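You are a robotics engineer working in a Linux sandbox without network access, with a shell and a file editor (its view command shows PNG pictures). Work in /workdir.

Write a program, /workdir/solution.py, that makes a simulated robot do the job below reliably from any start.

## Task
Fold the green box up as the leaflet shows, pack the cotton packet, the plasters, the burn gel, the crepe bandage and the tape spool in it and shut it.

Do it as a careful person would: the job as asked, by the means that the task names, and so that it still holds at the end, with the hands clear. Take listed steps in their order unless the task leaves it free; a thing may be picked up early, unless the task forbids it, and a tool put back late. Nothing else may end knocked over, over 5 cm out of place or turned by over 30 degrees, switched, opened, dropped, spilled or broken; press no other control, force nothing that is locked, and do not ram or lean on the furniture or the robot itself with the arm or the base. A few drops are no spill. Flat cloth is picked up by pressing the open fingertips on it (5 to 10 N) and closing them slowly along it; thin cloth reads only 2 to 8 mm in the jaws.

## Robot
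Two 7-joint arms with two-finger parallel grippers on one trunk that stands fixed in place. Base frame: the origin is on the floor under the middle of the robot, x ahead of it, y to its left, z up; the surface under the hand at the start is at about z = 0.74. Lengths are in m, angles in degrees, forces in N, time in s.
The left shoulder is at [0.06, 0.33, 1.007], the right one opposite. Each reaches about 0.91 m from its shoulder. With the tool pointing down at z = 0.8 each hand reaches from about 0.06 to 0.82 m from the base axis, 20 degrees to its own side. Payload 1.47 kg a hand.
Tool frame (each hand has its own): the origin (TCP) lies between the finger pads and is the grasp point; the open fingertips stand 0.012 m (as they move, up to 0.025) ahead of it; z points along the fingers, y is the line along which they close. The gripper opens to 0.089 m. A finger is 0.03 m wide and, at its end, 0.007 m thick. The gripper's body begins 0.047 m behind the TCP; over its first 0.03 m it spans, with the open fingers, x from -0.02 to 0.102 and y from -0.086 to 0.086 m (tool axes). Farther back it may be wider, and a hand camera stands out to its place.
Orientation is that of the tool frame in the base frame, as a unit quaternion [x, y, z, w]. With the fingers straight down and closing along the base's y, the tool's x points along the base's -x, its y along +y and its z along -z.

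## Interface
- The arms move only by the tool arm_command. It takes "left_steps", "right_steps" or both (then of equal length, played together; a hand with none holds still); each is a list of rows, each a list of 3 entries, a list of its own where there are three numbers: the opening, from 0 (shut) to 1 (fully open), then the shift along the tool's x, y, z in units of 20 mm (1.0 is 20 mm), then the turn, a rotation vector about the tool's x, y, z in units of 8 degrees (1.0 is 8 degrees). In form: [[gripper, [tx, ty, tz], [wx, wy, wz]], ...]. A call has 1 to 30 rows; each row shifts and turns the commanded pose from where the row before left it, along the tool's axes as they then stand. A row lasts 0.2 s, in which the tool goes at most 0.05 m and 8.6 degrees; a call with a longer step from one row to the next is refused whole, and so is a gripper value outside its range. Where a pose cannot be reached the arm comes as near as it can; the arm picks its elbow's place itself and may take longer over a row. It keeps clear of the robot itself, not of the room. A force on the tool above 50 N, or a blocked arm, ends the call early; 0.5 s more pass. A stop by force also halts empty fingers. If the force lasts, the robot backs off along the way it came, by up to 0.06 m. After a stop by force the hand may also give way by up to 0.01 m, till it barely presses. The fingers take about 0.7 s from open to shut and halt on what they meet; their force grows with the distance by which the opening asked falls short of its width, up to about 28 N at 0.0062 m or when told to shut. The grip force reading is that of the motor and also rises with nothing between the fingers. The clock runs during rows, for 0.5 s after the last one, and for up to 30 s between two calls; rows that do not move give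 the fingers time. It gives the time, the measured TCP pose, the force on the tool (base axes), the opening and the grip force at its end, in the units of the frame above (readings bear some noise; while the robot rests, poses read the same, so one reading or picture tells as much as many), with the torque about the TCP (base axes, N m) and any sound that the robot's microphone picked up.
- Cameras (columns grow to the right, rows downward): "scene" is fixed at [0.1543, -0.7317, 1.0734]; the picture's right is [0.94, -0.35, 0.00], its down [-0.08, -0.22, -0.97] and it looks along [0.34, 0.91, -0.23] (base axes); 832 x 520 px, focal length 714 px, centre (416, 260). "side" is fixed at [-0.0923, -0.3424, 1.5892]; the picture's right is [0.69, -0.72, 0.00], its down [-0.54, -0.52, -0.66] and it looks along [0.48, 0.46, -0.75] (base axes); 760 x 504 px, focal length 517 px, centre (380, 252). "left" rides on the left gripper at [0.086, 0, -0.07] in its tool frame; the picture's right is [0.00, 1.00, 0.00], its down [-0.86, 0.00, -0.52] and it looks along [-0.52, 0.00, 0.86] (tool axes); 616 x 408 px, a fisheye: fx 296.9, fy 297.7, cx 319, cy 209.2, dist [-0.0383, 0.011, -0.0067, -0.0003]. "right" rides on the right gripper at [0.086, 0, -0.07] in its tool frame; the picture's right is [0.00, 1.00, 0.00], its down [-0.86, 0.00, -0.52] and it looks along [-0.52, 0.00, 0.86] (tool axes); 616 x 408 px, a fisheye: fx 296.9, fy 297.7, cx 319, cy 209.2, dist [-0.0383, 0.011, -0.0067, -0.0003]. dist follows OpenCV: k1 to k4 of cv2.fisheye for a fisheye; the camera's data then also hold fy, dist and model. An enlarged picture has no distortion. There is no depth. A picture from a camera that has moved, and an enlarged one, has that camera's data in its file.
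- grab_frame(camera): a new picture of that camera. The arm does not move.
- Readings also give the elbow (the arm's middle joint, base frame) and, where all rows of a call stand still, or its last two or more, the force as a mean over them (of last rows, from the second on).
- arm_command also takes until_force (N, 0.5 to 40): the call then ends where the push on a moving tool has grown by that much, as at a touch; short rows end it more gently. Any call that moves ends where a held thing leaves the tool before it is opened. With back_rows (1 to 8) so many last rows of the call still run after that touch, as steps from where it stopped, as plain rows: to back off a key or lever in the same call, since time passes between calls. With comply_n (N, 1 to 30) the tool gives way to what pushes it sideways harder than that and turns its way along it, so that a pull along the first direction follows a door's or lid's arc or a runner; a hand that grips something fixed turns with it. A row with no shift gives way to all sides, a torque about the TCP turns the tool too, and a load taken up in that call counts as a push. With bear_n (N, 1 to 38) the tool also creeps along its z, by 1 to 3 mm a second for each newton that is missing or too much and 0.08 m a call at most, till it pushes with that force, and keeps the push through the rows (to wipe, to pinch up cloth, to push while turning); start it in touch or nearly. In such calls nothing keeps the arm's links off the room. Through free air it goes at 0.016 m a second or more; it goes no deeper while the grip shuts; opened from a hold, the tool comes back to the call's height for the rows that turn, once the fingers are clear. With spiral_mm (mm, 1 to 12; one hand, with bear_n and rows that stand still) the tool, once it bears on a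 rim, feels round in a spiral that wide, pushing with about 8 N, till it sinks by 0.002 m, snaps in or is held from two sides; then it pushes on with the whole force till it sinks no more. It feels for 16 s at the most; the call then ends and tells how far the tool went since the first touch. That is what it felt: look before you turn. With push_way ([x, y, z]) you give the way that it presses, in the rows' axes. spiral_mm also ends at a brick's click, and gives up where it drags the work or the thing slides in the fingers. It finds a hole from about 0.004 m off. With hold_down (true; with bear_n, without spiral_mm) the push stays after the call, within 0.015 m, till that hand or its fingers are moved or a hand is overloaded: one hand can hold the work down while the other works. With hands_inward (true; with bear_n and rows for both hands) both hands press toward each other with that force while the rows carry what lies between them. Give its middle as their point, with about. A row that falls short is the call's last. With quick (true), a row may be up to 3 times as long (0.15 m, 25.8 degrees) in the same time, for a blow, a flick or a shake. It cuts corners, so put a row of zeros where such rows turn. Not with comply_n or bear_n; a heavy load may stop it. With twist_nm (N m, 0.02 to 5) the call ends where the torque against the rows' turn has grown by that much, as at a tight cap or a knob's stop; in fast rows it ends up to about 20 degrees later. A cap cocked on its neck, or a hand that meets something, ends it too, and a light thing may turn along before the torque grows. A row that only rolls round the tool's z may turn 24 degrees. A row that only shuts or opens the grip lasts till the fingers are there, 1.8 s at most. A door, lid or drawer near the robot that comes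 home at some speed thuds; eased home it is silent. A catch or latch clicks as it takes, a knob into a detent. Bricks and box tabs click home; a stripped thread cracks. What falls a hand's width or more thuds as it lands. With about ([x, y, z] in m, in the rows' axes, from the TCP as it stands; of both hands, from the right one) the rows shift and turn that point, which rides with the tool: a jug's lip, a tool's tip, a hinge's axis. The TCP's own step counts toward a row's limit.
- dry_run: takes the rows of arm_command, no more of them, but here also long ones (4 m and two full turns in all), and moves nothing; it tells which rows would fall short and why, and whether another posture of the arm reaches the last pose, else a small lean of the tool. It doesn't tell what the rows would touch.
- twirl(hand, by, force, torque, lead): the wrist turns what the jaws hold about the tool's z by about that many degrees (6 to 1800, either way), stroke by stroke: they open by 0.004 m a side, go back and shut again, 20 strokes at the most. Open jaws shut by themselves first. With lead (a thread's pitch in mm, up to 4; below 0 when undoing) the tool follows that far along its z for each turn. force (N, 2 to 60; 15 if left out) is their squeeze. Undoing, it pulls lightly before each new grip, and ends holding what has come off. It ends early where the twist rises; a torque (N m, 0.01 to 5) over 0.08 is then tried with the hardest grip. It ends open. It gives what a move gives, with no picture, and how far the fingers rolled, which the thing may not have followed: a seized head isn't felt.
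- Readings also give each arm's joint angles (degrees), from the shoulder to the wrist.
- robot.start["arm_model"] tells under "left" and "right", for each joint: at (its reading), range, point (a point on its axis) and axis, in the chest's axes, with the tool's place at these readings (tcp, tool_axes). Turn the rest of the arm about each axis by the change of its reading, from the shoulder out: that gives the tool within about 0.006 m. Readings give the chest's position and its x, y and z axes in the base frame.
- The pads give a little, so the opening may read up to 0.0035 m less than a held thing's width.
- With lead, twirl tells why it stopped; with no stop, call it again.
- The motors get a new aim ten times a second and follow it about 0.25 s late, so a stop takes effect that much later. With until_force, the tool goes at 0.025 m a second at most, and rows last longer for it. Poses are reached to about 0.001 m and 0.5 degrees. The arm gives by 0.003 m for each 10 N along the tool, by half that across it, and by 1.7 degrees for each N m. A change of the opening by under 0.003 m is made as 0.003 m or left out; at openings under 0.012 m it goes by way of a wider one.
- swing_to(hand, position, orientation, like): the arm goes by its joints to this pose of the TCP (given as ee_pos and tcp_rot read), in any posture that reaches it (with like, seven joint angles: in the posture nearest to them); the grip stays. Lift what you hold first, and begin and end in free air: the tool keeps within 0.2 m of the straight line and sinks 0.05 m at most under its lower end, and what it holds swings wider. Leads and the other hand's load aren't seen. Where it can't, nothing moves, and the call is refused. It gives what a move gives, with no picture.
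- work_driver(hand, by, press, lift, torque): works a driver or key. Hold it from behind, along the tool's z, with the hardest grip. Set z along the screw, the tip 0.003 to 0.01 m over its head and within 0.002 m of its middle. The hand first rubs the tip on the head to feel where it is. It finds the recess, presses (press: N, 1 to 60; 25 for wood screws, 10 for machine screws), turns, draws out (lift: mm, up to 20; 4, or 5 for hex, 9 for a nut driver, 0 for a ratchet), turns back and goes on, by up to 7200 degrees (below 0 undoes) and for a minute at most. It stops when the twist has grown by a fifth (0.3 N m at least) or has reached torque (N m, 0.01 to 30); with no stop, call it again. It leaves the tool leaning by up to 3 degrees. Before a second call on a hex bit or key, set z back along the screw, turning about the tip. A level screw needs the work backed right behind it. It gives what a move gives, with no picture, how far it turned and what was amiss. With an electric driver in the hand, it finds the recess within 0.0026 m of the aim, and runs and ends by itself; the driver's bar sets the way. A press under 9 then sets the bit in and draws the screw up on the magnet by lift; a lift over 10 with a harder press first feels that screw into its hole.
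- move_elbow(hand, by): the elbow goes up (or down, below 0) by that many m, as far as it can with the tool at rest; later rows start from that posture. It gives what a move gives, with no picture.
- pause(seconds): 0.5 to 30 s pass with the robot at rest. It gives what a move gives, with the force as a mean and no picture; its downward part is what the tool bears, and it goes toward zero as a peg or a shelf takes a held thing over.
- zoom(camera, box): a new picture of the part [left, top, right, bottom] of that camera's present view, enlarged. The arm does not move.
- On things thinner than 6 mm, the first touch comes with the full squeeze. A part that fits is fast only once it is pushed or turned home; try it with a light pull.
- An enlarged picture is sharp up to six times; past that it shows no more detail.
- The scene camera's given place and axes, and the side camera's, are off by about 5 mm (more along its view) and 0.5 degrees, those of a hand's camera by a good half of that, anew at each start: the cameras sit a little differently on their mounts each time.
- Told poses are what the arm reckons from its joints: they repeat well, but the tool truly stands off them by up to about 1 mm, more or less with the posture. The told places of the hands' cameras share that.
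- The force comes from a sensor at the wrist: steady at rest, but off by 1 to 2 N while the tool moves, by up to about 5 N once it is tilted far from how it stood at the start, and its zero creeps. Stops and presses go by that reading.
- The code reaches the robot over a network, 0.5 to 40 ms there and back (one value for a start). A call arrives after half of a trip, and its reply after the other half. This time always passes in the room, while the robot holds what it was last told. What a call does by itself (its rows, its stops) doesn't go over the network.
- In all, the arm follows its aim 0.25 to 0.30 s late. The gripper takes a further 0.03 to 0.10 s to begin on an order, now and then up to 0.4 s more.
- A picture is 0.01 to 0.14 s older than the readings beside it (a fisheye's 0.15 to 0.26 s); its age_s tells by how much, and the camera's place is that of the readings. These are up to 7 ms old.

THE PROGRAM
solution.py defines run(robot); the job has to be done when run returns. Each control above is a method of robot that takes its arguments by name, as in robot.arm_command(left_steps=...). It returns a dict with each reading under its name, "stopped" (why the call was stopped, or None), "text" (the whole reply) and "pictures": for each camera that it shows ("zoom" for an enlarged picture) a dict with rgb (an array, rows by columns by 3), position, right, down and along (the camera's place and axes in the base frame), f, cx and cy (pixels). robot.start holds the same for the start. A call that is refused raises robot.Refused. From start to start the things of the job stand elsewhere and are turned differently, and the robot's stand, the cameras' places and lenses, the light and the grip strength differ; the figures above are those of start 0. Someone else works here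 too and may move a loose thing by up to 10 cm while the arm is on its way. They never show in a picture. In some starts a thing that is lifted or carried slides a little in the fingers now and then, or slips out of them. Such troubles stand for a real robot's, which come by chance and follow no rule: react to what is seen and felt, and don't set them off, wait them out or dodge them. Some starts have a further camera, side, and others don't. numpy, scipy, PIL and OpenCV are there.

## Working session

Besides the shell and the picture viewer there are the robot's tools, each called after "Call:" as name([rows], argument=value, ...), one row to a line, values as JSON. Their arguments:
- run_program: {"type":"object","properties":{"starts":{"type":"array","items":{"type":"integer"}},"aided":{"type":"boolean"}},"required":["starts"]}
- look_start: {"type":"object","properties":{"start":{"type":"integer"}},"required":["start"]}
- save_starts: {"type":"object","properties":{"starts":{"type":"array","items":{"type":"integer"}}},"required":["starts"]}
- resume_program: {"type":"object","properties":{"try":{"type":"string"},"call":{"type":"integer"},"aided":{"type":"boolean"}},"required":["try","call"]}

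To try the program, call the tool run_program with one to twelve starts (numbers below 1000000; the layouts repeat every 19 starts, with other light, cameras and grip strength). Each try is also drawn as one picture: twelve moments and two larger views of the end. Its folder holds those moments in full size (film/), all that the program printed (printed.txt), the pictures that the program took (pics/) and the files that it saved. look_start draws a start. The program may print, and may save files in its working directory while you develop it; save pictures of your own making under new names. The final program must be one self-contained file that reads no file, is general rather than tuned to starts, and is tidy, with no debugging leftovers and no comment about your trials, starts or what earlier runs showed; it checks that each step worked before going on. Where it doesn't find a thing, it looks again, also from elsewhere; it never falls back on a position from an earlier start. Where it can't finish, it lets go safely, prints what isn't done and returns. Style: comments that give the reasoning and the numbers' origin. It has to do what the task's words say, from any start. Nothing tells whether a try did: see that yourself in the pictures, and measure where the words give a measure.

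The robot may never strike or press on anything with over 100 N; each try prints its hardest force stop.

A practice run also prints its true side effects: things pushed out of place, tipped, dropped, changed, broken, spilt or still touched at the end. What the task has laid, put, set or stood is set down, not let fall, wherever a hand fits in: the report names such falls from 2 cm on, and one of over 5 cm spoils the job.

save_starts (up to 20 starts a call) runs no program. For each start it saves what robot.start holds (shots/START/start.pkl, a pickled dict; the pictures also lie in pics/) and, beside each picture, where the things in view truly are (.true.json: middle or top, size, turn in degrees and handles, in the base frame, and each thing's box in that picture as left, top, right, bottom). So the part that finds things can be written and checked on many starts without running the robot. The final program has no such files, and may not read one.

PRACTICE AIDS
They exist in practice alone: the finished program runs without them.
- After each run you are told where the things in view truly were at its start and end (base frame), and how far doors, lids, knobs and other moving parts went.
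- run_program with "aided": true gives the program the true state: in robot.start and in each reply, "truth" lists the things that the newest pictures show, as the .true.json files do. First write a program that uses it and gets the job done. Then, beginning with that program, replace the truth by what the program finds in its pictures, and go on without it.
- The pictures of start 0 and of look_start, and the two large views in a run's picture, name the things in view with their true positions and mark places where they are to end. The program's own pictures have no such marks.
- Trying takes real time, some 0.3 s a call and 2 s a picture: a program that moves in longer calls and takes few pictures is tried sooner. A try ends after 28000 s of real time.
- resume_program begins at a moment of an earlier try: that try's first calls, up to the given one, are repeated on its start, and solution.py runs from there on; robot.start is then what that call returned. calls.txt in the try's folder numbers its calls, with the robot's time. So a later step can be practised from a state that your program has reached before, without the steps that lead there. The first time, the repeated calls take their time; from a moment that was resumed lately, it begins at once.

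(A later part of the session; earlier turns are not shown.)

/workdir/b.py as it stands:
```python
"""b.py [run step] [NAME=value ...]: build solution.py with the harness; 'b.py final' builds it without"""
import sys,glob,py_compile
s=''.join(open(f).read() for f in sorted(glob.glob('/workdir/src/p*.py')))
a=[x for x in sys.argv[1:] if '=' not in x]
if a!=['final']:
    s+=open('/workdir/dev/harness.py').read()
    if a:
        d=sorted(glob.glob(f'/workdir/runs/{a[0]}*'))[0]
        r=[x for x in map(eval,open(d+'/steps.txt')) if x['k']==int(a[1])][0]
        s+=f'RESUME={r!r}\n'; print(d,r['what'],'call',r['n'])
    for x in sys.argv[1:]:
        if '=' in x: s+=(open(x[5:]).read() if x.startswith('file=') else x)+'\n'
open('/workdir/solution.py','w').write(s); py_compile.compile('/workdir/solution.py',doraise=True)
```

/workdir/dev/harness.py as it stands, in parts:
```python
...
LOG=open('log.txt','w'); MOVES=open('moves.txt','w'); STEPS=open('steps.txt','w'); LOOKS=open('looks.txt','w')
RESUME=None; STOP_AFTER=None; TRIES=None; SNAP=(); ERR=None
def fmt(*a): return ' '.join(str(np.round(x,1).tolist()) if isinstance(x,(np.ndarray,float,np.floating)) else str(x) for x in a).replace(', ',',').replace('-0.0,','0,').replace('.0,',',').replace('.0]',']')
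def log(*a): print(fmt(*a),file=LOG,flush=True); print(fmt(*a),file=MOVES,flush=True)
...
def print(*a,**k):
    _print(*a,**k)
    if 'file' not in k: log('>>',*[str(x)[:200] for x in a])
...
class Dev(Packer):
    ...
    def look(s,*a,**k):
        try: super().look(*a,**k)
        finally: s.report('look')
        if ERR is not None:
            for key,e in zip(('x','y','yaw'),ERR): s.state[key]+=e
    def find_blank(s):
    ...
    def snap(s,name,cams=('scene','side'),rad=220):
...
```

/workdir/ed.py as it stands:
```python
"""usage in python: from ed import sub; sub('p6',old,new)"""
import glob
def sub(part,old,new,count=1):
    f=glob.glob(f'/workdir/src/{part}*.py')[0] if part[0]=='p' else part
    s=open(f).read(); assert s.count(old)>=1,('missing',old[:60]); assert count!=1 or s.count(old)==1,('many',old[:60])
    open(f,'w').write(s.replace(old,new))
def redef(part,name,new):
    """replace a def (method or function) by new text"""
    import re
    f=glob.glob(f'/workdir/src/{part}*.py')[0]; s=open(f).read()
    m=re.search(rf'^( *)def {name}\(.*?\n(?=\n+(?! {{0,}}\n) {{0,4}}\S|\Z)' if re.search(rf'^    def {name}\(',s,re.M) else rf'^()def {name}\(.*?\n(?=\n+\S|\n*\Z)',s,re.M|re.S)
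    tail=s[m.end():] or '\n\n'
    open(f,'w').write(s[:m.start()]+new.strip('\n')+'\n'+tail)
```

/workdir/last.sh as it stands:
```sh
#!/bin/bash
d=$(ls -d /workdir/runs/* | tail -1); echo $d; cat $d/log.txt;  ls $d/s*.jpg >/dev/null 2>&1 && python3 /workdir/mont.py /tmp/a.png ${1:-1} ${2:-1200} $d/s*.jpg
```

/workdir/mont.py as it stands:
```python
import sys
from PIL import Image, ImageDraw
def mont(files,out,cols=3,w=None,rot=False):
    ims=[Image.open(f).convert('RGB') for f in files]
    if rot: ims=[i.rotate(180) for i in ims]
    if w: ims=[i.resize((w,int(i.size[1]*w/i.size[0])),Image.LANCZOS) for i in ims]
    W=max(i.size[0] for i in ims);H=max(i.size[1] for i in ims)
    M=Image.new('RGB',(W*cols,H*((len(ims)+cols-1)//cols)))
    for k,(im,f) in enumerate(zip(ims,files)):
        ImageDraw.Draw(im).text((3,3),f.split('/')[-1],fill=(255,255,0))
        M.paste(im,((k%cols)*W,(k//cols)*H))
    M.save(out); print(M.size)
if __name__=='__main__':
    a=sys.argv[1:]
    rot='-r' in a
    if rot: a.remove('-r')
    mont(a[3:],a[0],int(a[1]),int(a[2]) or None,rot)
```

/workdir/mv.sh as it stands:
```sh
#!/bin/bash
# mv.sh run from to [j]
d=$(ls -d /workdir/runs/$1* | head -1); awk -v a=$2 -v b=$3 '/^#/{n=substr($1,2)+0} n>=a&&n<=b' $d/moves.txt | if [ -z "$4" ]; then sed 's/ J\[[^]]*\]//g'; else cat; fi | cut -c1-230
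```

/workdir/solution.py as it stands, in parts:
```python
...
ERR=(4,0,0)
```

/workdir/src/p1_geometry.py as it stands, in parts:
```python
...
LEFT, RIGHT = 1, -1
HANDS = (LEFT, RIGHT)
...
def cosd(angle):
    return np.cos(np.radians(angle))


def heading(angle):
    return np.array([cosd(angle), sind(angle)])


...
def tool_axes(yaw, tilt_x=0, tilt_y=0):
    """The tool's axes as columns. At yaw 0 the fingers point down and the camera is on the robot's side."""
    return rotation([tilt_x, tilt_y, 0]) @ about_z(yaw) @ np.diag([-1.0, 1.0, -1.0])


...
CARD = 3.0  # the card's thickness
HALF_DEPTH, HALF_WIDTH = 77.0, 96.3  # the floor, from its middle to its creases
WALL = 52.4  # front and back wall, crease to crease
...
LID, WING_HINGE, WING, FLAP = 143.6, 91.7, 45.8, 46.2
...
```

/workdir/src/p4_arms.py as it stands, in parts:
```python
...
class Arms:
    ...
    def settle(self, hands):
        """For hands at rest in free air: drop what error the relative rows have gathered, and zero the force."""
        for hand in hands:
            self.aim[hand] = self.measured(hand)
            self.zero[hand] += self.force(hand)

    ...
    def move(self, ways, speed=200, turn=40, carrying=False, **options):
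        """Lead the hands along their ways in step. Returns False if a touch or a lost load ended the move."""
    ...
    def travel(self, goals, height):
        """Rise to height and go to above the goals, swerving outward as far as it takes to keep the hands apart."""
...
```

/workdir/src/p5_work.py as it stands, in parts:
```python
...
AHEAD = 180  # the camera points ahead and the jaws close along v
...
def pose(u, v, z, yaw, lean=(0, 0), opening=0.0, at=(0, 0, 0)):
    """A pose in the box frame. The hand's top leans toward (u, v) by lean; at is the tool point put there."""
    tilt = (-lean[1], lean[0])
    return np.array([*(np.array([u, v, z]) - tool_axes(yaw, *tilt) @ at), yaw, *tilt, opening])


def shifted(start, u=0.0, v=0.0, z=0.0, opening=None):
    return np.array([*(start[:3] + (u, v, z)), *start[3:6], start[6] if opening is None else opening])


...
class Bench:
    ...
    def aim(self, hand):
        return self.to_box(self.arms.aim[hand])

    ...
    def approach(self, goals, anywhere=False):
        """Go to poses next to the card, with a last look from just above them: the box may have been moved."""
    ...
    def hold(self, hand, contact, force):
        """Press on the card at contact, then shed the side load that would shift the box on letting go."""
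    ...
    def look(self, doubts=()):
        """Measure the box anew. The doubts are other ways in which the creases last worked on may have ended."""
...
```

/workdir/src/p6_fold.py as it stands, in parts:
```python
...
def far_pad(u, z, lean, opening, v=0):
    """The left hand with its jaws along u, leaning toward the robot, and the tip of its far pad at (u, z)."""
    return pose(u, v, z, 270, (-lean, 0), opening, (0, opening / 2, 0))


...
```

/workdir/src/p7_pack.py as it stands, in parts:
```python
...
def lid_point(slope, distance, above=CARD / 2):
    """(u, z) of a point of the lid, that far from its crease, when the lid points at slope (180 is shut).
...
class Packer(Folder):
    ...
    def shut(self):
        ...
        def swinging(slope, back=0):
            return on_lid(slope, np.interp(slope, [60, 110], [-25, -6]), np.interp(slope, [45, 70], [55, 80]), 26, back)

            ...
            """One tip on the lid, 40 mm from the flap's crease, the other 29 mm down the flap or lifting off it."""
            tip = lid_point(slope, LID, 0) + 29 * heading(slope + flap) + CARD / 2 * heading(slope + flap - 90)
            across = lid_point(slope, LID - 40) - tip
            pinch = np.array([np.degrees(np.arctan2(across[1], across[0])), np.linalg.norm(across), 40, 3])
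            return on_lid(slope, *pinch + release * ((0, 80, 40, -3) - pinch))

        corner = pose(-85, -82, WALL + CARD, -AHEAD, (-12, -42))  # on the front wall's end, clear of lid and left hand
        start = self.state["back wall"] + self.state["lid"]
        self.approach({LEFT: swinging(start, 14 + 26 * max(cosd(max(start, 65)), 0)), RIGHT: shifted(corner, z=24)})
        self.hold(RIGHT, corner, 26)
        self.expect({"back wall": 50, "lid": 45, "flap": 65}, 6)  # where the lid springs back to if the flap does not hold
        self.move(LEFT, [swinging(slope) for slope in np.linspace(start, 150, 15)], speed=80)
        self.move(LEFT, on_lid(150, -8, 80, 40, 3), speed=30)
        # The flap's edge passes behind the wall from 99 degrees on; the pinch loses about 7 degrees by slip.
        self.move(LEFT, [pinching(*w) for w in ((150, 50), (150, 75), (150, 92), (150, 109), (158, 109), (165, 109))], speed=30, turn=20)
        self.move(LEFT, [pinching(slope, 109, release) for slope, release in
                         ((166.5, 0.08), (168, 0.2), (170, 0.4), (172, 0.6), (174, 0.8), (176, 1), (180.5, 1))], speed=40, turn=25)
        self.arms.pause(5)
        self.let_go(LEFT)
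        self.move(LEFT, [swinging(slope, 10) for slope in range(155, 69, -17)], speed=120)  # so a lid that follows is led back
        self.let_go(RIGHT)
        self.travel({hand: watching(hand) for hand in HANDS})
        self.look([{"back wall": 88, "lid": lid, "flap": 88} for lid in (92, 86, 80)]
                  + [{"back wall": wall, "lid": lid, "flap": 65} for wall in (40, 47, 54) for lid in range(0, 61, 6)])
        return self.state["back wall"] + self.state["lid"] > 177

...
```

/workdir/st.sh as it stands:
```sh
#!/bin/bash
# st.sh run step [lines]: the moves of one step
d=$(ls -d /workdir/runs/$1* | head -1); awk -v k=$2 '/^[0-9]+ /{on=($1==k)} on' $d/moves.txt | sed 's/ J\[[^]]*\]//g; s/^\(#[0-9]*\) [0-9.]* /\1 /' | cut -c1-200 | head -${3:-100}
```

```bash
cd /workdir && cat > /tmp/pz.py <<'E'
import glob
exec(''.join(open(f).read() for f in sorted(glob.glob('/workdir/src/p*.py'))))
def on_lid(slope, lean, opening, inset, back=0):
    if slope - lean < 90:
        u, z = lid_point(slope, LID)
        return pose(u + back, 5, z + 1, 270, (-lean, 0), opening, (0, opening / 2, -inset))
    u, z = lid_point(slope, LID - inset)
    return far_pad(u + back, z + 1, lean, opening, v=5)
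def pinching(slope, flap, release=0.0):
    tip = lid_point(slope, LID, 0) + 29 * heading(slope + flap) + CARD / 2 * heading(slope + flap - 90)
    across = lid_point(slope, LID - 40) - tip
    pinch = np.array([np.degrees(np.arctan2(across[1], across[0])), np.linalg.norm(across), 40, 3])
    return on_lid(slope, *pinch + release * ((0, 80, 40, -3) - pinch))
def show(tag,p,slope):
    A=tool_axes(*p[3:6]); near=p[:3]-A[:,1]*p[6]/2; far=p[:3]+A[:,1]*p[6]/2
    c=lid_point(slope,LID,0)
    print(tag,'lean %.1f open %.1f'%(p[5],p[6]),'near',near[[0,2]].round(1),'far',far[[0,2]].round(1),'crease',c.round(1),'edge@99',(c+FLAP*heading(slope+99)).round(1))
for w in ((150, 50), (150, 75), (150, 92), (150, 109), (158, 109), (165, 109)): show(w,pinching(*w),w[0])
for s,r in ((166.5, 0.08), (168, 0.2), (170, 0.4), (172, 0.6), (174, 0.8), (176, 1), (180.5, 1)): show((s,r),pinching(s,109,r),s)
E
python3 /tmp/pz.py; ./st.sh 083_start6 26; ./st.sh 083_start13 26 30
```

```text
(150, 50) lean 9.2 open 64.0 near [-72.1 118.2] far [ -9. 108.] crease [-47.4 125.7] edge@99 [-63.9  82.6]
(150, 75) lean -0.7 open 57.0 near [-65.9 107.3] far [ -9. 108.] crease [-47.4 125.7] edge@99 [-63.9  82.6]
(150, 92) lean -7.0 open 50.7 near [-59.3 101.8] far [ -9. 108.] crease [-47.4 125.7] edge@99 [-63.9  82.6]
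(150, 109) lean -12.6 open 43.4 near [-51.4  98.5] far [ -9. 108.] crease [-47.4 125.7] edge@99 [-63.9  82.6]
(158, 109) lean -20.6 open 43.4 near [-56.2  79.8] far [-15.5  95.1] crease [-56.1 107.7] edge@99 [-66.5  62.7]
(165, 109) lean -27.6 open 43.4 near [-58.2  63. ] far [-19.7  83.2] crease [-61.7  91.1] edge@99 [-66.5  45.1]
(166.5, 0.08) lean -26.8 open 46.4 near [-62.3  59.7] far [-20.9  80.5] crease [-62.6  87.4] edge@99 [-66.3  41.4]
(168, 0.2) lean -24.5 open 50.8 near [-68.4  56.9] far [-22.2  77.9] crease [-63.5  83.8] edge@99 [-65.9  37.6]
(170, 0.4) lean -19.6 open 58.1 near [-78.9  54.9] far [-24.2  74.4] crease [-64.4  78.8] edge@99 [-65.2  32.6]
(172, 0.6) lean -13.8 open 65.4 near [-89.5  55.2] far [-26.   70.8] crease [-65.2  73.9] edge@99 [-64.4  27.7]
(174, 0.8) lean -7.3 open 72.7 near [-99.8  58. ] far [-27.7  67.2] crease [-65.8  68.9] edge@99 [-63.4  22.8]
(176, 1) lean -0.0 open 80.0 near [-109.2   63.6] far [-29.2  63.6] crease [-66.3  63.9] edge@99 [-62.2  17.9]
(180.5, 1) lean -0.0 open 80.0 near [-109.6   55.5] far [-29.6  55.5] crease [-66.6  52.6] edge@99 [-59.    7.1]
26 shutting the lid #505 t729
#506 L [208,3.8,203.1] F [-0.4,-0.1,-0.4] g55.2/0.0 R [-84.1,-82.2,203.5] F [-0.1,-0.1,0] g0.0/22.7 
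  look 509 [391,155,-0] q0.93 err [-0.3,-0.6,-0.1] BW=37
#510 L [208.3,6,110.6] F [-0.1,0,0.4] g55.2/0.0 R [-85.2,-82.6,79.3] F [0.1,-0.1,-0.3] g0.0/22.6 
JOINT 511 right [164,-40,-107,158,23,-36,13]
#511 R [-84.1,-81.3,55.1] F [-1.3,-2.7,11] g0.0/22.2 
#512 R [-84.2,-81.1,54.5] F [-0.8,-2.7,21.9] g0.0/22.4 
#513 R [-84.2,-81.1,54.5] F [-0.6,-0.7,24] g0.0/23.0 
#514 L [-63.7,5.7,119.7] F [0,-0.2,1.2] g80.3/0.3 other [-0.5,-0.7,24] LID=58 
#515 L [-48.2,5.8,113.9] F [0.5,0.3,0.8] g80.3/1.1 other [-1.1,-2.4,25.5] 
#516 L [-40,5.4,73.3] F [-2.6,-1,0.8] g43.5/1.2 other [-0.4,-0.6,24.1] LID=78 FLAP=103 
#517 L [-70.2,6.4,55.6] F [0,0.4,0.5] g80.3/0.5 other [-0.8,-0.6,24.2] LID=92 FLAP=88 
#519 L [-70.1,6.8,81] F [-0.1,0.2,-0.3] g80.0/0.1 other [-0.3,-0.6,23.7] 
#520 R [-84.5,-81.5,79.7] F [0,0.2,-0.5] g0.0/22.9 
#521 L [-70.1,7.2,90.7] F [0.1,0,-0.4] g80.0/0.0 R [-83.9,-81.9,90.8] F [-0.3,0.2,-0.3] g0.0/23.0 
  look 524 [391,155,-0] q0.99 err [0.4,-1.1,-0.1] BW=86 LID=94(93) FLAP=88(87)
#525 L [79.9,201.2,170.8] F [-0.2,0.1,0] g29.6/0.1 R [80,-199.7,170.3] F [-0.1,1,0] g30.4/0.0 BW=88 
>> The box is folded,packed and shut.
end 525 real 946
26 shutting the lid #469 t689
#470 L [206,5.6,205.3] F [0.1,0.2,0.2] g56.2/0.1 R [-85.3,-81,206.3] F [0.9,-1.3,-0.5] g0.0/22.5 
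  look 473 [391,154,-0] q0.96 err [-0.9,-0.8,-0.1] BW=37
#474 L [206.5,4.6,113.6] F [0.1,0.4,0] g56.2/0.0 R [-84.5,-81.8,79.5] F [0.3,-0.1,0.1] g0.0/22.7 box [386,155,0,0] 
#475 R [-84.4,-80.8,56.4] F [-1.6,-3.3,13.6] g0.0/23.1 
#476 R [-84.2,-80.8,56.5] F [-1.6,-5.3,25.2] g0.0/22.1 
#477 R [-84.7,-80.7,56.6] F [-1.1,-1.6,25] g0.0/22.6 
#478 L [-63.3,4.8,119.8] F [0.3,0.1,1.6] g79.6/0.3 other [-0.9,-1.3,24.9] LID=57 
#479 L [-48.3,4.3,114.6] F [0.8,0.5,0.7] g79.6/0.6 other [-1.4,-1.5,25.5] 
#480 L [-39.3,4.2,73.3] F [-2.1,-0.1,1.3] g44.1/1.8 other [-1.4,-1.6,25.5] LID=77 FLAP=112 
#481 L [-63.4,3.7,64.1] F [5.3,3.8,13.7] g83.1/7.0 other [-3.7,-2.9,24.5] LID=85 FLAP=26 
#483 L [-63.2,3.6,88.4] F [0.3,0.3,-0.2] g80.3/0.0 other [-2.2,-2.7,23.8] FLAP=35 
#484 R [-86.1,-82.3,80.4] F [-0.1,-0.5,-0.2] g0.0/23.3 LID=75 FLAP=47 
#485 L [-61.7,3.7,91.5] F [0.6,1.9,3.9] g80.7/1.9 R [-86.1,-82.2,90.1] F [-0.2,-1.3,-2.2] g0.0/23.0 FLAP=38 
  look 488 [387,155,-1] q0.88 err [0.2,-1.2,0] BW=85 LID=73(74) FLAP=39(38)
>> Not right yet: shutting the lid.
   moved cotton packet [-14,2,0] 0
   moved plasters [-13,2,0] 0
   moved burn gel [-14,2,0] 0
   moved crepe bandage [-14,2,0] 0
   moved tape spool [-13,2,0] 0
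#489 L [-42.9,5.2,139.9] F [0.5,-0.1,2.1] g55.0/0.0 R [-85.4,-81.8,140.2] F [0.2,0.2,-0.3] g0.0/22.6 LID=59 FLAP=44 box [373,158,0,-1] 
  look 492 [372,157,-1] q0.94 err [-1.1,-0.8,0.3] BW=80 LID=60(59) FLAP=44(44)
#493 L [-45.2,4.9,177.5] F [-0.1,0,0] g55.0/0.1 R [-84.3,-82.1,177.5] F [0.1,0.1,-0.1] g0.0/23.1 LID=56 FLAP=53 
#497 L [66.2,113,220.1] F [-0.8,0.1,-0.4] g88.9/0.2 R [70.7,-167.1,219.3] F [-0.3,1.3,0] g88.5/0.1 BW=51 LID=50 FLAP=58 box [376,161,0,-2] 
#501 L [66,113.2,189.8] F [-0.4,-0.2,-0.4] g88.9/0.1 R [69.5,-126.2,189.1] F [-0.5,1.3,0.5] g88.5/0.0 
  look 504 [374,160,-2] q0.82 err [-1.6,-0.4,0.1] BW=102(51) LID=78(50) FLAP=60(58)
   moved cotton packet [-76,-43,0] 0
   moved plasters [-75,-45,0] 0
   moved burn gel [-75,-43,0] 0
```

```bash
cd /workdir && python3 - <<'E'
from ed import *
sub('p7','''        def pinching(slope, flap, release=0.0):
            """One tip on the lid, 40 mm from the flap's crease, the other 29 mm down the flap or lifting off it."""
            tip = lid_point(slope, LID, 0) + 29 * heading(slope + flap) + CARD / 2 * heading(slope + flap - 90)
            across = lid_point(slope, LID - 40) - tip
            pinch = np.array([np.degrees(np.arctan2(across[1], across[0])), np.linalg.norm(across), 40, 3])
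            return on_lid(slope, *pinch + release * ((0, 80, 40, -3) - pinch))
''','''        def on_flap(slope, flap):
            return lid_point(slope, LID, 0) + 29 * heading(slope + flap) + CARD / 2 * heading(slope + flap - 90)

        def pinching(slope, tip):
            """The far fingertip on the lid, 40 mm from the flap's crease, and the near one at tip."""
            across = lid_point(slope, LID - 40) - tip
            return on_lid(slope, np.degrees(np.arctan2(across[1], across[0])), np.linalg.norm(across), 40, 3)
''')
sub('p7','''        self.move(LEFT, [pinching(*w) for w in ((150, 50), (150, 75), (150, 92), (150, 109), (158, 109), (165, 109))], speed=30, turn=20)
        self.move(LEFT, [pinching(slope, 109, release) for slope, release in
                         ((166.5, 0.08), (168, 0.2), (170, 0.4), (172, 0.6), (174, 0.8), (176, 1), (180.5, 1))], speed=40, turn=25)
''','''        self.move(LEFT, [pinching(slope, on_flap(slope, flap)) for slope, flap in
                         ((150, 50), (150, 75), (150, 92), (150, 109), (158, 109), (165, 109))], speed=30, turn=20)
        # The near finger leaves the flap just over the wall's top, while the far one takes the lid on down.
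        self.move(LEFT, [*(pinching(slope, (u, WALL + 8)) for slope, u in ((166.5, -64), (168, -69), (170, -78), (172, -91))),
                         *(on_lid(slope, 0, 80, 40, -3) for slope in (176, 180.5))], speed=40, turn=25)
''')
E
python3 b.py 083_start13 26 "ERR=(4,0,0)" "SNAP=(26,)"
```

```text
/workdir/runs/083_start13 shutting the lid call 469
```

Call:
resume_program(try="083_start13", call=469, aided=true)

```text
start 13: the program ran to its end; ended at 749 s after 36 calls; force stops 0; side effects: none; picture: runs/087_start13/film.png
truly, at the start (base frame, m): green box middle [0.394, 0.187, 0.741], turned -97.0 degrees; cotton packet middle [0.522, -0.061, 0.761], turned -83.0 degrees; green box inside top [0.396, 0.187, 0.743], turned -97.0 degrees; plasters middle [0.439, -0.15, 0.759], turned -97.0 degrees; burn gel middle [0.331, -0.101, 0.76], turned -87.0 degrees; crepe bandage middle [0.521, -0.157, 0.761], turned -91.0 degrees; tape spool middle [0.425, -0.052, 0.758], turned -91.0 degrees; green box back wall middle [0.497, 0.174, 0.741], turned to -0.0 degrees (shut 90.0, open 0.0); green box right side middle [0.379, 0.065, 0.741], turned to 0.0 degrees (shut 90.0, open 0.0); green box right back ear middle [0.48, 0.052, 0.741], turned to 0.0 degrees (shut 90.0, open 0.0); goods board middle [0.429, -0.102, 0.744], turned -91.0 degrees; green box front wall middle [0.292, 0.2, 0.741], turned to -0.0 degrees (shut 90.0, open 0.0); green box left side middle [0.41, 0.309, 0.741], turned to 0.0 degrees (shut 90.0, open 0.0); green box lid middle [0.594, 0.162, 0.741], turned to 0.0 degrees (shut 90.0, open 0.0); green box left back ear middle [0.511, 0.296, 0.741], turned to 0.0 degrees (shut 90.0, open 0.0); green box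 right front ear middle [0.277, 0.078, 0.741], turned to -0.0 degrees (shut 90.0, open 0.0)
truly, at the end (base frame, m): green box middle [0.392, 0.155, 0.741], turned -90.0 degrees; cotton packet middle [0.37, 0.21, 0.755], turned 0.0 degrees; green box inside top [0.394, 0.155, 0.743], turned -90.0 degrees; plasters middle [0.368, 0.098, 0.753], turned 0.0 degrees; burn gel middle [0.379, 0.152, 0.754], turned 0.0 degrees; crepe bandage middle [0.445, 0.201, 0.755], turned 10.0 degrees; tape spool middle [0.436, 0.111, 0.752], turned -21.0 degrees; green box left lid wing middle [0.557, 0.246, 0.836], turned to 91.1 degrees (shut 90.0, open 0.0); green box right lid wing middle [0.557, 0.062, 0.836], turned to 89.9 degrees (shut 90.0, open 0.0); green box left side middle [0.392, 0.251, 0.768], turned to 90.8 degrees (shut 90.0, open 0.0); green box left back ear middle [0.467, 0.222, 0.768], turned to 87.4 degrees (shut 90.0, open 0.0); green box lid flap middle [0.622, 0.154, 0.884], turned to 56.4 degrees (shut 90.0, open 0.0); green box right side middle [0.392, 0.059, 0.768], turned to 90.8 degrees (shut 90.0, open 0.0); green box lid middle [0.567, 0.154, 0.818], turned to -0.3 degrees (shut 90.0, open 0.0); green box right back ear middle [0.465, 0.088, 0.768], turned to 89.3 degrees (shut 90.0, open 0.0); goods board middle [0.429, -0.102, 0.744], turned -91.0 degrees
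truly, parts that move: green box back wall turns from 90 (shut) to 0 (open) degrees: -0 at the start, -0.1 to 41.1 on the way, 38.2 at the end; green box right side turns from 90 (shut) to 0 (open) degrees: 0 at the start, 0 to 155.4 on the way, 90.8 at the end; green box right back ear turns from 90 (shut) to 0 (open) degrees: 0 at the start, -60.5 to 167.1 on the way, 89.3 at the end; green box front wall turns from 90 (shut) to 0 (open) degrees: -0 at the start, -0 to 90.6 on the way, 89.5 at the end; green box left side turns from 90 (shut) to 0 (open) degrees: 0 at the start, 0 to 156 on the way, 90.8 at the end; green box lid turns from 90 (shut) to 0 (open) degrees: 0 at the start, -0.3 to 0.1 on the way, -0.3 at the end; green box left back ear turns from 90 (shut) to 0 (open) degrees: 0 at the start, -62.6 to 163.9 on the way, 87.4 at the end; green box right front ear turns from 90 (shut) to 0 (open) degrees: -0 at the start, -60.5 to 163.8 on the way, 89.6 at the end
Trouble with shutting the lid: left hand out of reach, approached as far as the arm can: row 27 (row 27: the arm is stretched; short by 0.005 m and 0.0 degrees)
Trouble with shutting the lid: left hand out of reach, approached as far as the arm can: row 14 (row 14: the arm is stretched; short by 0.004 m and 1.0 degrees)
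Trouble with shutting the lid: left hand out of reach, approached as far as the arm can: row 1 (row 1: the arm is stretched; short by 0.007 m and 1.0 degrees)
Trouble with shutting the lid: left hand out of reach, approached as far as the arm can: row 14 (row 14: the arm is stretched; short by 0.007 m and 3.0 degrees)
Stopped: shutting the lid failed.
```

```bash
cd /workdir && ./last.sh >/dev/null; ./st.sh 087 26
```

```text
26 shutting the lid #469 t689
#470 L [216.2,7.6,205.7] F [0,-0.2,-0.1] g56.2/0.1 R [-85.4,-81.5,205.9] F [0.9,-1.2,-0.4] g0.0/22.8 FW=90 WT=93 IW=86 BW=38 FLAP=56 LS=91 LBE=87 LW=91 RS=91 RFE=90 RBE=89 RW=90 box [392,155,0,0] 
>> Trouble with shutting the lid: left hand out of reach,approached as far as the arm can: row 27 (row 27: the arm is stretched; short by 0.005 m and 0.0 degrees)
#471 L [215.1,8.1,205.8] F [-0.3,-0.5,0.1] g67.9/0.0 
#472 R [-85,-80.9,206.4] F [0.8,-1.2,-0.5] g12.1/0.0 
#473 R [-85.1,-80.7,256.6] F [0.6,-1.2,-0.4] g12.1/0.1 
#474 L [214.8,8.1,215.9] F [-0.3,0.1,0.3] g67.9/0.1 
#475 R [49.9,-186.2,242.9] F [0.2,0.1,0] g12.1/0.0 
#476 L [46.4,133.8,249.2] F [0,0.1,-0.1] g67.9/0.0 
#477 L [215.7,8.7,204.3] F [-0.4,0,-0.4] g56.2/0.1 R [-85.9,-81.3,207.1] F [0.6,-1.4,-0.6] g0.0/22.5 
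>> Trouble with shutting the lid: left hand out of reach,approached as far as the arm can: row 14 (row 14: the arm is stretched; short by 0.004 m and 1.0 degrees)
#478 L [215.3,8.2,205.2] F [0.1,0,-0.2] g67.9/0.0 
#479 R [-85.8,-80.9,206.6] F [0.5,-1.5,-0.4] g12.1/0.1 
#480 R [-86.2,-81.4,256.1] F [0.1,-1.5,-0.6] g12.1/0.0 
#481 L [214.3,8.7,218.4] F [-0.1,-0.1,0.1] g67.9/0.0 
#482 R [47.8,-184.8,243.3] F [-0.3,-0.1,-0.3] g12.1/0.0 
#483 L [46.8,134.3,249.1] F [-0.3,-0.2,-0.3] g67.9/0.1 
#484 L [217.9,6.7,205.8] F [1,0.4,0.2] g56.2/0.2 R [-83.9,-82.3,206.6] F [1.1,-1.1,-0.2] g0.0/22.2 
  look 487 [391,154,-0] q0.96 err [-0.8,-0.8,-0.2] FW=89(90) WT=93(93) IW=87(86) BW=37 FLAP=55(56) LS=92 LFE=89 LBE=90 LW=90(91) RS=94(91) RFE=89(90) RBE=90 RW=93(90)
#488 L [214.9,7.2,206.4] F [0.1,0.4,-0.1] g56.2/0.1 R [-84.6,-82.7,206.2] F [-0.5,0.1,0.4] g0.0/22.6 
>> Trouble with shutting the lid: left hand out of reach,approached as far as the arm can: row 1 (row 1: the arm is stretched; short by 0.007 m and 1.0 degrees)
#489 L [214,6.8,206] F [0,0.6,0] g67.9/0.1 
#490 R [-84.5,-82.7,206.4] F [-0.2,0.2,0.1] g12.1/0.0 
#491 L [213.9,7.9,214.6] F [0.2,0.4,-0.6] g67.9/0.0 
#492 R [-84.5,-82.8,252.9] F [-0.3,-0.2,0] g12.1/0.1 
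#493 R [45.6,-184.3,239.5] F [-0.8,1.2,0.5] g12.1/0.1 
#494 L [44.1,135.9,246.2] F [0,0,-0.1] g67.9/0.0 
#495 L [215.3,7.9,203.5] F [0.1,0,0.1] g54.2/0.1 R [-85.5,-81.3,202.9] F [0.8,-1.1,-0.3] g0.0/22.6 
>> Trouble with shutting the lid: left hand out of reach,approached as far as the arm can: row 14 (row 14: the arm is stretched; short by 0.007 m and 3.0 degrees)
#496 L [214.8,8.3,203.7] F [0.1,0.2,0.3] g66.3/0.0 
#497 R [-85.7,-82.3,203.2] F [0.6,-1,-0.6] g12.1/0.1 
#498 L [214,9,210.9] F [-0.3,-0.2,-0.1] g66.3/0.0 
#499 R [-85.1,-81.2,253.1] F [0.6,-1.1,-0.4] g12.1/0.0 
#500 R [44,-183.9,240.2] F [0.3,0.1,-0.1] g12.1/0.1 
#501 L [44.1,136,245.5] F [-0.1,-0.1,0.1] g66.3/0.1 
>> Stopped: shutting the lid failed.
end 505 real 52
```

```bash
cd /workdir && cat > /tmp/x1.py <<'E'
def shut(self):
    u,z=lid_point(37,LID)
    gl=pose(u+12,5,z+1,270,(25,0),55,(0,27.5,-26)); gr=shifted(pose(-85, -82, WALL + CARD, -AHEAD, (-12, -42)),z=24)
    self.travel({LEFT:gl,RIGHT:gr}); self.look(); self.arms.settle(HANDS)
    self.move(RIGHT,[shifted(gr,z=self.aim(RIGHT)[2]-gr[2]),gr],speed=120)
    for dz in (90,75,65,55,45,35,25,15,8,0):
        self.move(LEFT,shifted(gl,z=dz),speed=120)
        if dz in (65,35,0): self.snap(str(dz))
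    return True
Dev.shut=shut
E
python3 b.py 083_start13 26 file=/tmp/x1.py
```

```text
/workdir/runs/083_start13 shutting the lid call 469
```

Call:
resume_program(try="083_start13", call=469, aided=true)

```text
start 13: the program ran to its end; ended at 706 s after 27 calls; force stops 0; side effects: none; picture: runs/088_start13/film.png
truly, at the start (base frame, m): green box middle [0.394, 0.187, 0.741], turned -97.0 degrees; cotton packet middle [0.522, -0.061, 0.761], turned -83.0 degrees; green box inside top [0.396, 0.187, 0.743], turned -97.0 degrees; plasters middle [0.439, -0.15, 0.759], turned -97.0 degrees; burn gel middle [0.331, -0.101, 0.76], turned -87.0 degrees; crepe bandage middle [0.521, -0.157, 0.761], turned -91.0 degrees; tape spool middle [0.425, -0.052, 0.758], turned -91.0 degrees; green box back wall middle [0.497, 0.174, 0.741], turned to -0.0 degrees (shut 90.0, open 0.0); green box right side middle [0.379, 0.065, 0.741], turned to 0.0 degrees (shut 90.0, open 0.0); green box right back ear middle [0.48, 0.052, 0.741], turned to 0.0 degrees (shut 90.0, open 0.0); goods board middle [0.429, -0.102, 0.744], turned -91.0 degrees; green box front wall middle [0.292, 0.2, 0.741], turned to -0.0 degrees (shut 90.0, open 0.0); green box left side middle [0.41, 0.309, 0.741], turned to 0.0 degrees (shut 90.0, open 0.0); green box lid middle [0.594, 0.162, 0.741], turned to 0.0 degrees (shut 90.0, open 0.0); green box left back ear middle [0.511, 0.296, 0.741], turned to 0.0 degrees (shut 90.0, open 0.0); green box right front ear middle [0.277, 0.078, 0.741], turned to -0.0 degrees (shut 90.0, open 0.0)
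truly, at the end (base frame, m): green box middle [0.392, 0.155, 0.741], turned -90.0 degrees; cotton packet middle [0.37, 0.21, 0.755], turned 0.0 degrees; green box inside top [0.394, 0.155, 0.743], turned -90.0 degrees; plasters middle [0.368, 0.098, 0.753], turned 0.0 degrees; burn gel middle [0.379, 0.152, 0.754], turned 0.0 degrees; crepe bandage middle [0.445, 0.201, 0.755], turned 10.0 degrees; tape spool middle [0.436, 0.111, 0.752], turned -21.0 degrees; green box lid flap middle [0.622, 0.154, 0.884], turned to 56.4 degrees (shut 90.0, open 0.0); green box lid middle [0.567, 0.154, 0.818], turned to -0.3 degrees (shut 90.0, open 0.0); green box left lid wing middle [0.557, 0.246, 0.836], turned to 91.1 degrees (shut 90.0, open 0.0); green box wall top middle [0.319, 0.155, 0.794], turned to 92.8 degrees (shut 90.0, open 0.0); green box right side middle [0.392, 0.059, 0.768], turned to 90.8 degrees (shut 90.0, open 0.0); green box right lid wing middle [0.557, 0.062, 0.836], turned to 89.9 degrees (shut 90.0, open 0.0); green box front wall middle [0.315, 0.155, 0.768], turned to 89.5 degrees (shut 90.0, open 0.0); green box inner wall middle [0.322, 0.155, 0.768], turned to 86.4 degrees (shut 90.0, open 0.0); green box back wall middle [0.49, 0.155, 0.758], turned to 38.2 degrees (shut 90.0, open 0.0)
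truly, parts that move: green box back wall turns from 90 (shut) to 0 (open) degrees: -0 at the start, -0 to 38.2 on the way, 38.2 at the end; green box right side turns from 90 (shut) to 0 (open) degrees: 0 at the start, 0 to 90.8 on the way, 90.8 at the end; green box right back ear turns from 90 (shut) to 0 (open) degrees: 0 at the start, 0 to 89.3 on the way, 89.3 at the end; green box front wall turns from 90 (shut) to 0 (open) degrees: -0 at the start, -0 to 89.5 on the way, 89.5 at the end; green box left side turns from 90 (shut) to 0 (open) degrees: 0 at the start, 0 to 90.8 on the way, 90.8 at the end; green box lid turns from 90 (shut) to 0 (open) degrees: 0 at the start, -0.3 to 0 on the way, -0.3 at the end; green box left back ear turns from 90 (shut) to 0 (open) degrees: 0 at the start, 0 to 87.4 on the way, 87.4 at the end; green box right front ear turns from 90 (shut) to 0 (open) degrees: -0 at the start, -0 to -0 on the way, -0 at the end
The box is folded, packed and shut.
```

```bash
cd /workdir && ./last.sh 1 1000 >/dev/null; ./mv.sh 088 469 520 j
```

```text
#470 694.6 L [210.5,4.9,205.5] F [0,0.1,0.4] g55.0/0.1 J[2,59,42,34,-24,118,116] R [-85.4,-80.7,205.9] F [0.9,-1.1,-0.3] g0.0/22.7 J[72,-20,-10,153,54,6,10] FW=90 WT=93 IW=86 BW=38 FLAP=56 LS=91 LBE=87 LW=91 RS=91 RBE=89 RW=90 box
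  look 473 [391,154,-0] q0.97 err [-0.6,-0.8,-0.2] FW=89(90) WT=93(93) IW=87(86) BW=36(38) FLAP=55(56) LS=92 LFE=89 LBE=90 LW=90(91) RS=94(91) RFE=89 RBE=90 RW=93(90)
#474 698.0 R [-84,-81.4,79.5] F [0.3,-0.4,0.2] g0.0/22.5 J[94,3,-34,144,130,14,-66] 
#475 698.9 L [211,5.3,197.5] F [-0.2,0,-0.6] g55.0/0.1 J[0,57,42,38,-23,115,117] LFE=90 
#476 699.7 L [210.5,5.2,183] F [-0.2,-0.3,-0.1] g55.0/0.1 J[-2,56,43,44,-23,111,118] 
#477 700.5 L [210.4,4.8,172.7] F [0.2,-0.1,0.1] g55.0/0.0 J[-3,56,43,46,-23,109,118] 
#482 701.3 L [210.6,4.9,163] F [-0.2,0.2,-0.3] g55.0/0.1 J[-4,56,42,49,-23,107,118] 
#483 702.1 L [210.6,4.6,152.9] F [0.2,0.1,-0.1] g55.0/0.1 J[-4,56,42,51,-22,106,118] 
#484 702.9 L [209.9,5.2,142.3] F [0.5,0,0.1] g55.0/0.2 J[-5,56,42,53,-22,104,118] 
#489 703.8 L [210.1,5.3,132.7] F [0.4,-0.1,0.1] g55.0/0.0 J[-6,56,42,54,-22,102,118] 
#490 704.6 L [209.9,4.7,122.6] F [-0.1,0.2,-0.6] g55.0/0.1 J[-7,57,44,56,-24,101,119] 
#491 705.3 L [210.2,5,115.3] F [0.2,0.2,-0.4] g55.0/0.0 J[-7,57,44,56,-24,100,119] 
#492 706.2 L [210.3,5.1,107.5] F [-0.1,-0.3,0] g55.0/0.1 J[-7,57,44,57,-25,99,119] 
>> The box is folded,packed and shut.
end 496 real 22
```

View /tmp/a.png

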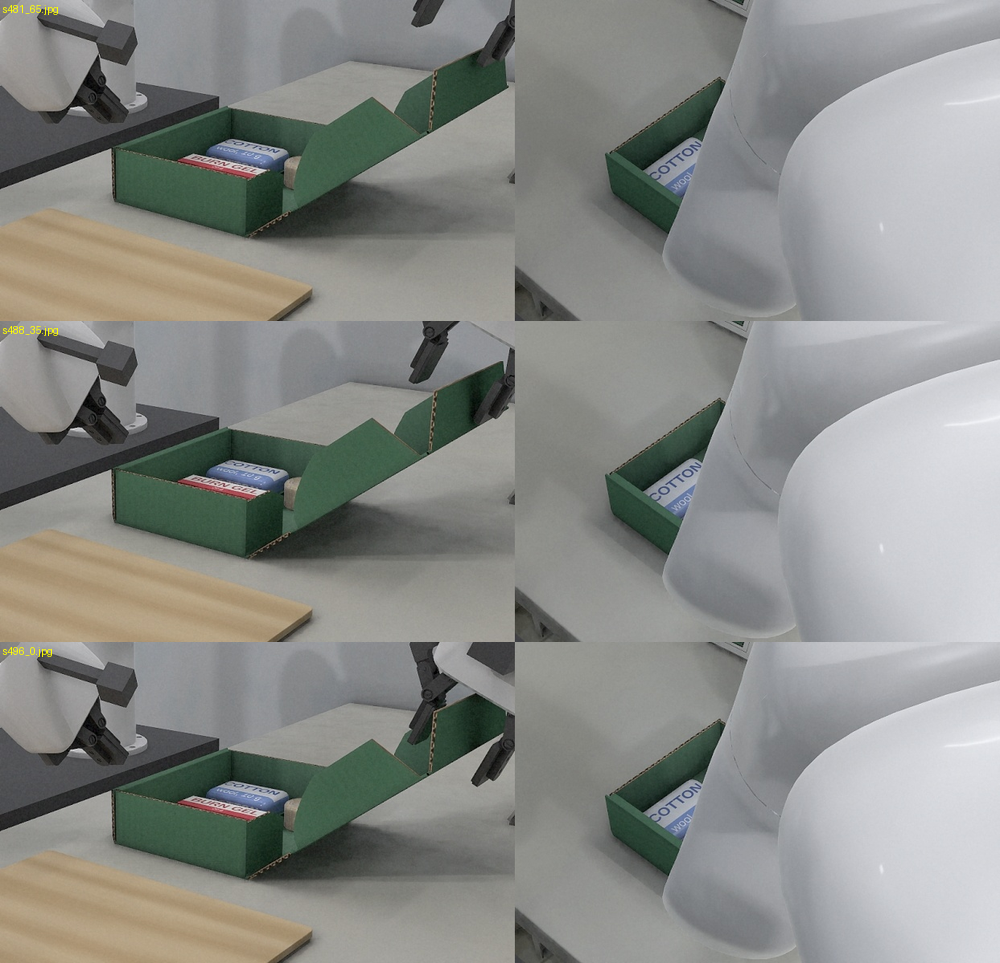

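```bash
cd /workdir && python3 - <<'E'
from ed import *
sub('p7','''        self.approach({LEFT: swinging(start, 14 + 26 * max(cosd(max(start, 65)), 0)), RIGHT: shifted(corner, z=24)})
        self.hold(RIGHT, corner, 26)
''','''        u, z = WALL * heading(self.state["back wall"]) + LID * heading(start)
        behind = far_pad(HALF_DEPTH + u + 20, z - 14, -10, 75, v=5)
        self.approach({LEFT: shifted(behind, z=75), RIGHT: shifted(corner, z=24)})
        self.hold(RIGHT, corner, 26)
''')
sub('p7','''self.move(LEFT, [swinging(slope) for slope in np.linspace(start, 150, 15)], speed=80)''','''self.move(LEFT, [behind, *(swinging(slope) for slope in np.linspace(start, 150, 15))], speed=80)''')
E
python3 b.py 083_start13 26 "ERR=(4,0,0)" "SNAP=(26,)"
```

```text
/workdir/runs/083_start13 shutting the lid call 469
```

Call:
resume_program(try="083_start13", call=469, aided=true)

```text
start 13: the program ran to its end; ended at 738 s after 25 calls; force stops 0; side effects: none; picture: runs/089_start13/film.png
truly, at the start (base frame, m): green box middle [0.394, 0.187, 0.741], turned -97.0 degrees; cotton packet middle [0.522, -0.061, 0.761], turned -83.0 degrees; green box inside top [0.396, 0.187, 0.743], turned -97.0 degrees; plasters middle [0.439, -0.15, 0.759], turned -97.0 degrees; burn gel middle [0.331, -0.101, 0.76], turned -87.0 degrees; crepe bandage middle [0.521, -0.157, 0.761], turned -91.0 degrees; tape spool middle [0.425, -0.052, 0.758], turned -91.0 degrees; green box back wall middle [0.497, 0.174, 0.741], turned to -0.0 degrees (shut 90.0, open 0.0); green box right side middle [0.379, 0.065, 0.741], turned to 0.0 degrees (shut 90.0, open 0.0); green box right back ear middle [0.48, 0.052, 0.741], turned to 0.0 degrees (shut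 90.0, open 0.0); goods board middle [0.429, -0.102, 0.744], turned -91.0 degrees; green box front wall middle [0.292, 0.2, 0.741], turned to -0.0 degrees (shut 90.0, open 0.0); green box left side middle [0.41, 0.309, 0.741], turned to 0.0 degrees (shut 90.0, open 0.0); green box lid middle [0.594, 0.162, 0.741], turned to 0.0 degrees (shut 90.0, open 0.0); green box left back ear middle [0.511, 0.296, 0.741], turned to 0.0 degrees (shut 90.0, open 0.0); green box right front ear middle [0.277, 0.078, 0.741], turned to -0.0 degrees (shut 90.0, open 0.0)
truly, at the end (base frame, m): green box middle [0.393, 0.157, 0.741], turned -90.0 degrees; plasters middle [0.369, 0.099, 0.753], turned 0.0 degrees; green box left lid wing middle [0.398, 0.249, 0.774], turned to 89.6 degrees (shut 90.0, open 0.0); green box right lid wing middle [0.397, 0.064, 0.774], turned to 88.7 degrees (shut 90.0, open 0.0); green box left side middle [0.394, 0.253, 0.768], turned to 90.7 degrees (shut 90.0, open 0.0); goods board middle [0.429, -0.102, 0.744], turned -91.0 degrees; green box right side middle [0.393, 0.061, 0.768], turned to 90.8 degrees (shut 90.0, open 0.0); green box right back ear middle [0.467, 0.09, 0.768], turned to 89.5 degrees (shut 90.0, open 0.0); green box lid middle [0.401, 0.157, 0.794], turned to 92.6 degrees (shut 90.0, open 0.0); green box back wall middle [0.471, 0.156, 0.768], turned to 87.6 degrees (shut 90.0, open 0.0); green box wall top middle [0.32, 0.157, 0.794], turned to 92.8 degrees (shut 90.0, open 0.0); green box lid flap middle [0.328, 0.157, 0.772], turned to 87.1 degrees (shut 90.0, open 0.0); box leaflet middle [0.686, 0.554, 0.873], turned -87.0 degrees; green box inner wall middle [0.324, 0.157, 0.768], turned to 86.5 degrees (shut 90.0,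 open 0.0); green box front wall middle [0.317, 0.157, 0.768], turned to 89.5 degrees (shut 90.0, open 0.0)
truly, parts that move: green box back wall turns from 90 (shut) to 0 (open) degrees: -0 at the start, -0 to 87.6 on the way, 87.6 at the end; green box right side turns from 90 (shut) to 0 (open) degrees: 0 at the start, 0 to 90.8 on the way, 90.8 at the end; green box right back ear turns from 90 (shut) to 0 (open) degrees: 0 at the start, 0 to 89.5 on the way, 89.5 at the end; green box front wall turns from 90 (shut) to 0 (open) degrees: -0 at the start, -0 to 90.1 on the way, 89.5 at the end; green box left side turns from 90 (shut) to 0 (open) degrees: 0 at the start, 0 to 90.8 on the way, 90.7 at the end; green box lid turns from 90 (shut) to 0 (open) degrees: 0 at the start, -0.4 to 92.7 on the way, 92.6 at the end; green box left back ear turns from 90 (shut) to 0 (open) degrees: 0 at the start, 0 to 89.5 on the way, 89.5 at the end; green box right front ear turns from 90 (shut) to 0 (open) degrees: -0 at the start, -0 to -0 on the way, -0 at the end
The box is folded, packed and shut.
```

```bash
cd /workdir && ./last.sh >/dev/null; ./st.sh 089 26
```

```text
26 shutting the lid #469 t689
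#470 L [212,4.6,206.2] F [0,-0.2,0.3] g74.1/0.1 R [-85.4,-81.2,206] F [0.8,-0.9,-0.5] g0.0/22.7 FW=90 WT=93 IW=86 BW=38 FLAP=56 LS=91 LBE=87 LW=91 RS=91 RBE=89 RW=90 box [392,155,0,0] 
  look 473 [391,154,-0] q0.97 err [-0.8,-0.7,-0.2] FW=89(90) WT=93(93) IW=87(86) BW=37(38) FLAP=58(56) LS=92 LFE=89 LBE=90 LW=90(91) RS=94(91) RFE=89 RBE=90 RW=91(90)
#474 L [211.2,5.3,191.3] F [-0.2,0.4,-0.1] g74.1/0.0 R [-84.2,-81.9,78.9] F [0.2,-0.2,-0.1] g0.0/22.7 
#475 R [-83.1,-80.4,56.1] F [-1.9,-3,12.3] g0.0/23.1 
#476 R [-82.8,-80.5,56.1] F [-1.4,-3.9,24.1] g0.0/22.6 
#477 R [-83.2,-80.5,56.2] F [-1.6,-2.4,25.1] g0.0/22.3 
#478 L [-38,4.2,150.8] F [1,0.1,0.5] g80.0/0.9 other [-1.2,-2.2,24.8] LID=38 LFE=90 
#479 L [-64.6,4.5,120.2] F [1.2,0,0.3] g80.0/0.9 other [-1.4,-2.1,25.1] LID=58 
#480 L [-48.7,5.5,114.4] F [0.1,0,1.1] g80.0/0.5 other [-1.7,-1.8,24.8] 
#481 L [-40.7,4.6,73.3] F [-2.6,0.6,1.1] g43.7/0.5 other [-2,-2.5,25.6] LID=78 FLAP=107 
#482 L [-68,4.4,59.6] F [2,1.9,7.4] g81.5/4.2 other [-1.3,-1.6,24.8] LID=90 FLAP=90 
#484 L [-71.2,4.5,80.2] F [0.2,-0.2,-0.4] g80.3/0.0 other [-1.2,-1.8,24.3] LID=93 FLAP=87 
#485 L [114.7,5.6,173.1] F [0.1,-0.1,0.1] g80.3/0.2 other [-1.7,-1.4,24.1] BW=88 
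#486 R [-82.4,-80,81.2] F [-0.3,-0.1,0.1] g0.0/23.2 box [393,157,0,0] 
#487 L [78.9,200.1,233.3] F [0.1,0.6,-0.4] g29.6/0.1 R [80.4,-199.6,235.3] F [-0.7,1,0.2] g29.6/0.0 
  look 490 [392,156,-0] q0.98 err [-1.7,-0.1,-0.1] BW=88(88) LID=91(93) FLAP=88
>> The box is folded,packed and shut.
end 494 real 78
```

```bash
cd /workdir && python3 - <<'E'
from ed import *
sub('dev/harness.py','ERR=None\n','ERR=None; ERRN=999\n')
sub('dev/harness.py','''        if ERR is not None:
''','''        s.la['n']=s.la.get('n',0)+1
        if ERR is not None and s.la['n']<=ERRN:
''')
E
python3 b.py 083_start13 26 "ERR=(-5,0,0)" ERRN=1 "SNAP=(26,)"
```

```text
/workdir/runs/083_start13 shutting the lid call 469
```

Call:
resume_program(try="083_start13", call=469, aided=true)

```text
start 13: the program ran to its end; ended at 887 s after 100 calls; force stops 0; side effects: none; picture: runs/090_start13/film.png
truly, at the start (base frame, m): green box middle [0.394, 0.187, 0.741], turned -97.0 degrees; cotton packet middle [0.522, -0.061, 0.761], turned -83.0 degrees; green box inside top [0.396, 0.187, 0.743], turned -97.0 degrees; plasters middle [0.439, -0.15, 0.759], turned -97.0 degrees; burn gel middle [0.331, -0.101, 0.76], turned -87.0 degrees; crepe bandage middle [0.521, -0.157, 0.761], turned -91.0 degrees; tape spool middle [0.425, -0.052, 0.758], turned -91.0 degrees; green box back wall middle [0.497, 0.174, 0.741], turned to -0.0 degrees (shut 90.0, open 0.0); green box right side middle [0.379, 0.065, 0.741], turned to 0.0 degrees (shut 90.0, open 0.0); green box right back ear middle [0.48, 0.052, 0.741], turned to 0.0 degrees (shut 90.0, open 0.0); goods board middle [0.429, -0.102, 0.744], turned -91.0 degrees; green box front wall middle [0.292, 0.2,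 0.741], turned to -0.0 degrees (shut 90.0, open 0.0); green box left side middle [0.41, 0.309, 0.741], turned to 0.0 degrees (shut 90.0, open 0.0); green box lid middle [0.594, 0.162, 0.741], turned to 0.0 degrees (shut 90.0, open 0.0); green box left back ear middle [0.511, 0.296, 0.741], turned to 0.0 degrees (shut 90.0, open 0.0); green box right front ear middle [0.277, 0.078, 0.741], turned to -0.0 degrees (shut 90.0, open 0.0)
truly, at the end (base frame, m): green box middle [0.384, 0.168, 0.741], turned -88.0 degrees; cotton packet middle [0.36, 0.222, 0.755], turned 2.0 degrees; green box inside top [0.386, 0.168, 0.743], turned -88.0 degrees; plasters middle [0.361, 0.11, 0.753], turned 1.0 degrees; burn gel middle [0.371, 0.164, 0.754], turned 1.0 degrees; crepe bandage middle [0.428, 0.219, 0.755], turned 10.0 degrees; tape spool middle [0.427, 0.124, 0.752], turned -18.0 degrees; green box left lid wing middle [0.528, 0.265, 0.829], turned to 90.0 degrees (shut 90.0, open 0.0); green box right lid wing middle [0.533, 0.08, 0.829], turned to 87.6 degrees (shut 90.0, open 0.0); green box lid flap middle [0.57, 0.174, 0.899], turned to 55.9 degrees (shut 90.0, open 0.0); green box left side middle [0.381, 0.264, 0.768], turned to 90.7 degrees (shut 90.0, open 0.0); green box left back ear middle [0.456, 0.237, 0.768], turned to 89.2 degrees (shut 90.0, open 0.0); green box right side middle [0.387, 0.072, 0.768], turned to 89.7 degrees (shut 90.0, open 0.0); goods board middle [0.429, -0.102, 0.744], turned -91.0 degrees; green box right back ear middle [0.459, 0.103, 0.768], turned to 90.8 degrees (shut 90.0, open 0.0); green box lid middle [0.547, 0.173, 0.816], turned to 49.1 degrees (shut 90.0, open 0.0)
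truly, parts that move: green box back wall turns from 90 (shut) to 0 (open) degrees: -0 at the start, -0.1 to 50.5 on the way, 17 at the end; green box right side turns from 90 (shut) to 0 (open) degrees: 0 at the start, 0 to 91.4 on the way, 89.7 at the end; green box right back ear turns from 90 (shut) to 0 (open) degrees: 0 at the start, 0 to 96.7 on the way, 90.8 at the end; green box front wall turns from 90 (shut) to 0 (open) degrees: -0 at the start, -0 to 90.5 on the way, 89.5 at the end; green box left side turns from 90 (shut) to 0 (open) degrees: 0 at the start, 0 to 90.8 on the way, 90.7 at the end; green box lid turns from 90 (shut) to 0 (open) degrees: 0 at the start, -0.3 to 100.7 on the way, 49.1 at the end; green box left back ear turns from 90 (shut) to 0 (open) degrees: 0 at the start, 0 to 89.3 on the way, 89.2 at the end; green box right front ear turns from 90 (shut) to 0 (open) degrees: -0 at the start, -0 to -0 on the way, -0 at the end
Not right yet: shutting the lid.
Not right yet: shutting the lid.
Not right yet: shutting the lid.
Not right yet: shutting the lid.
Stopped: shutting the lid failed.
```

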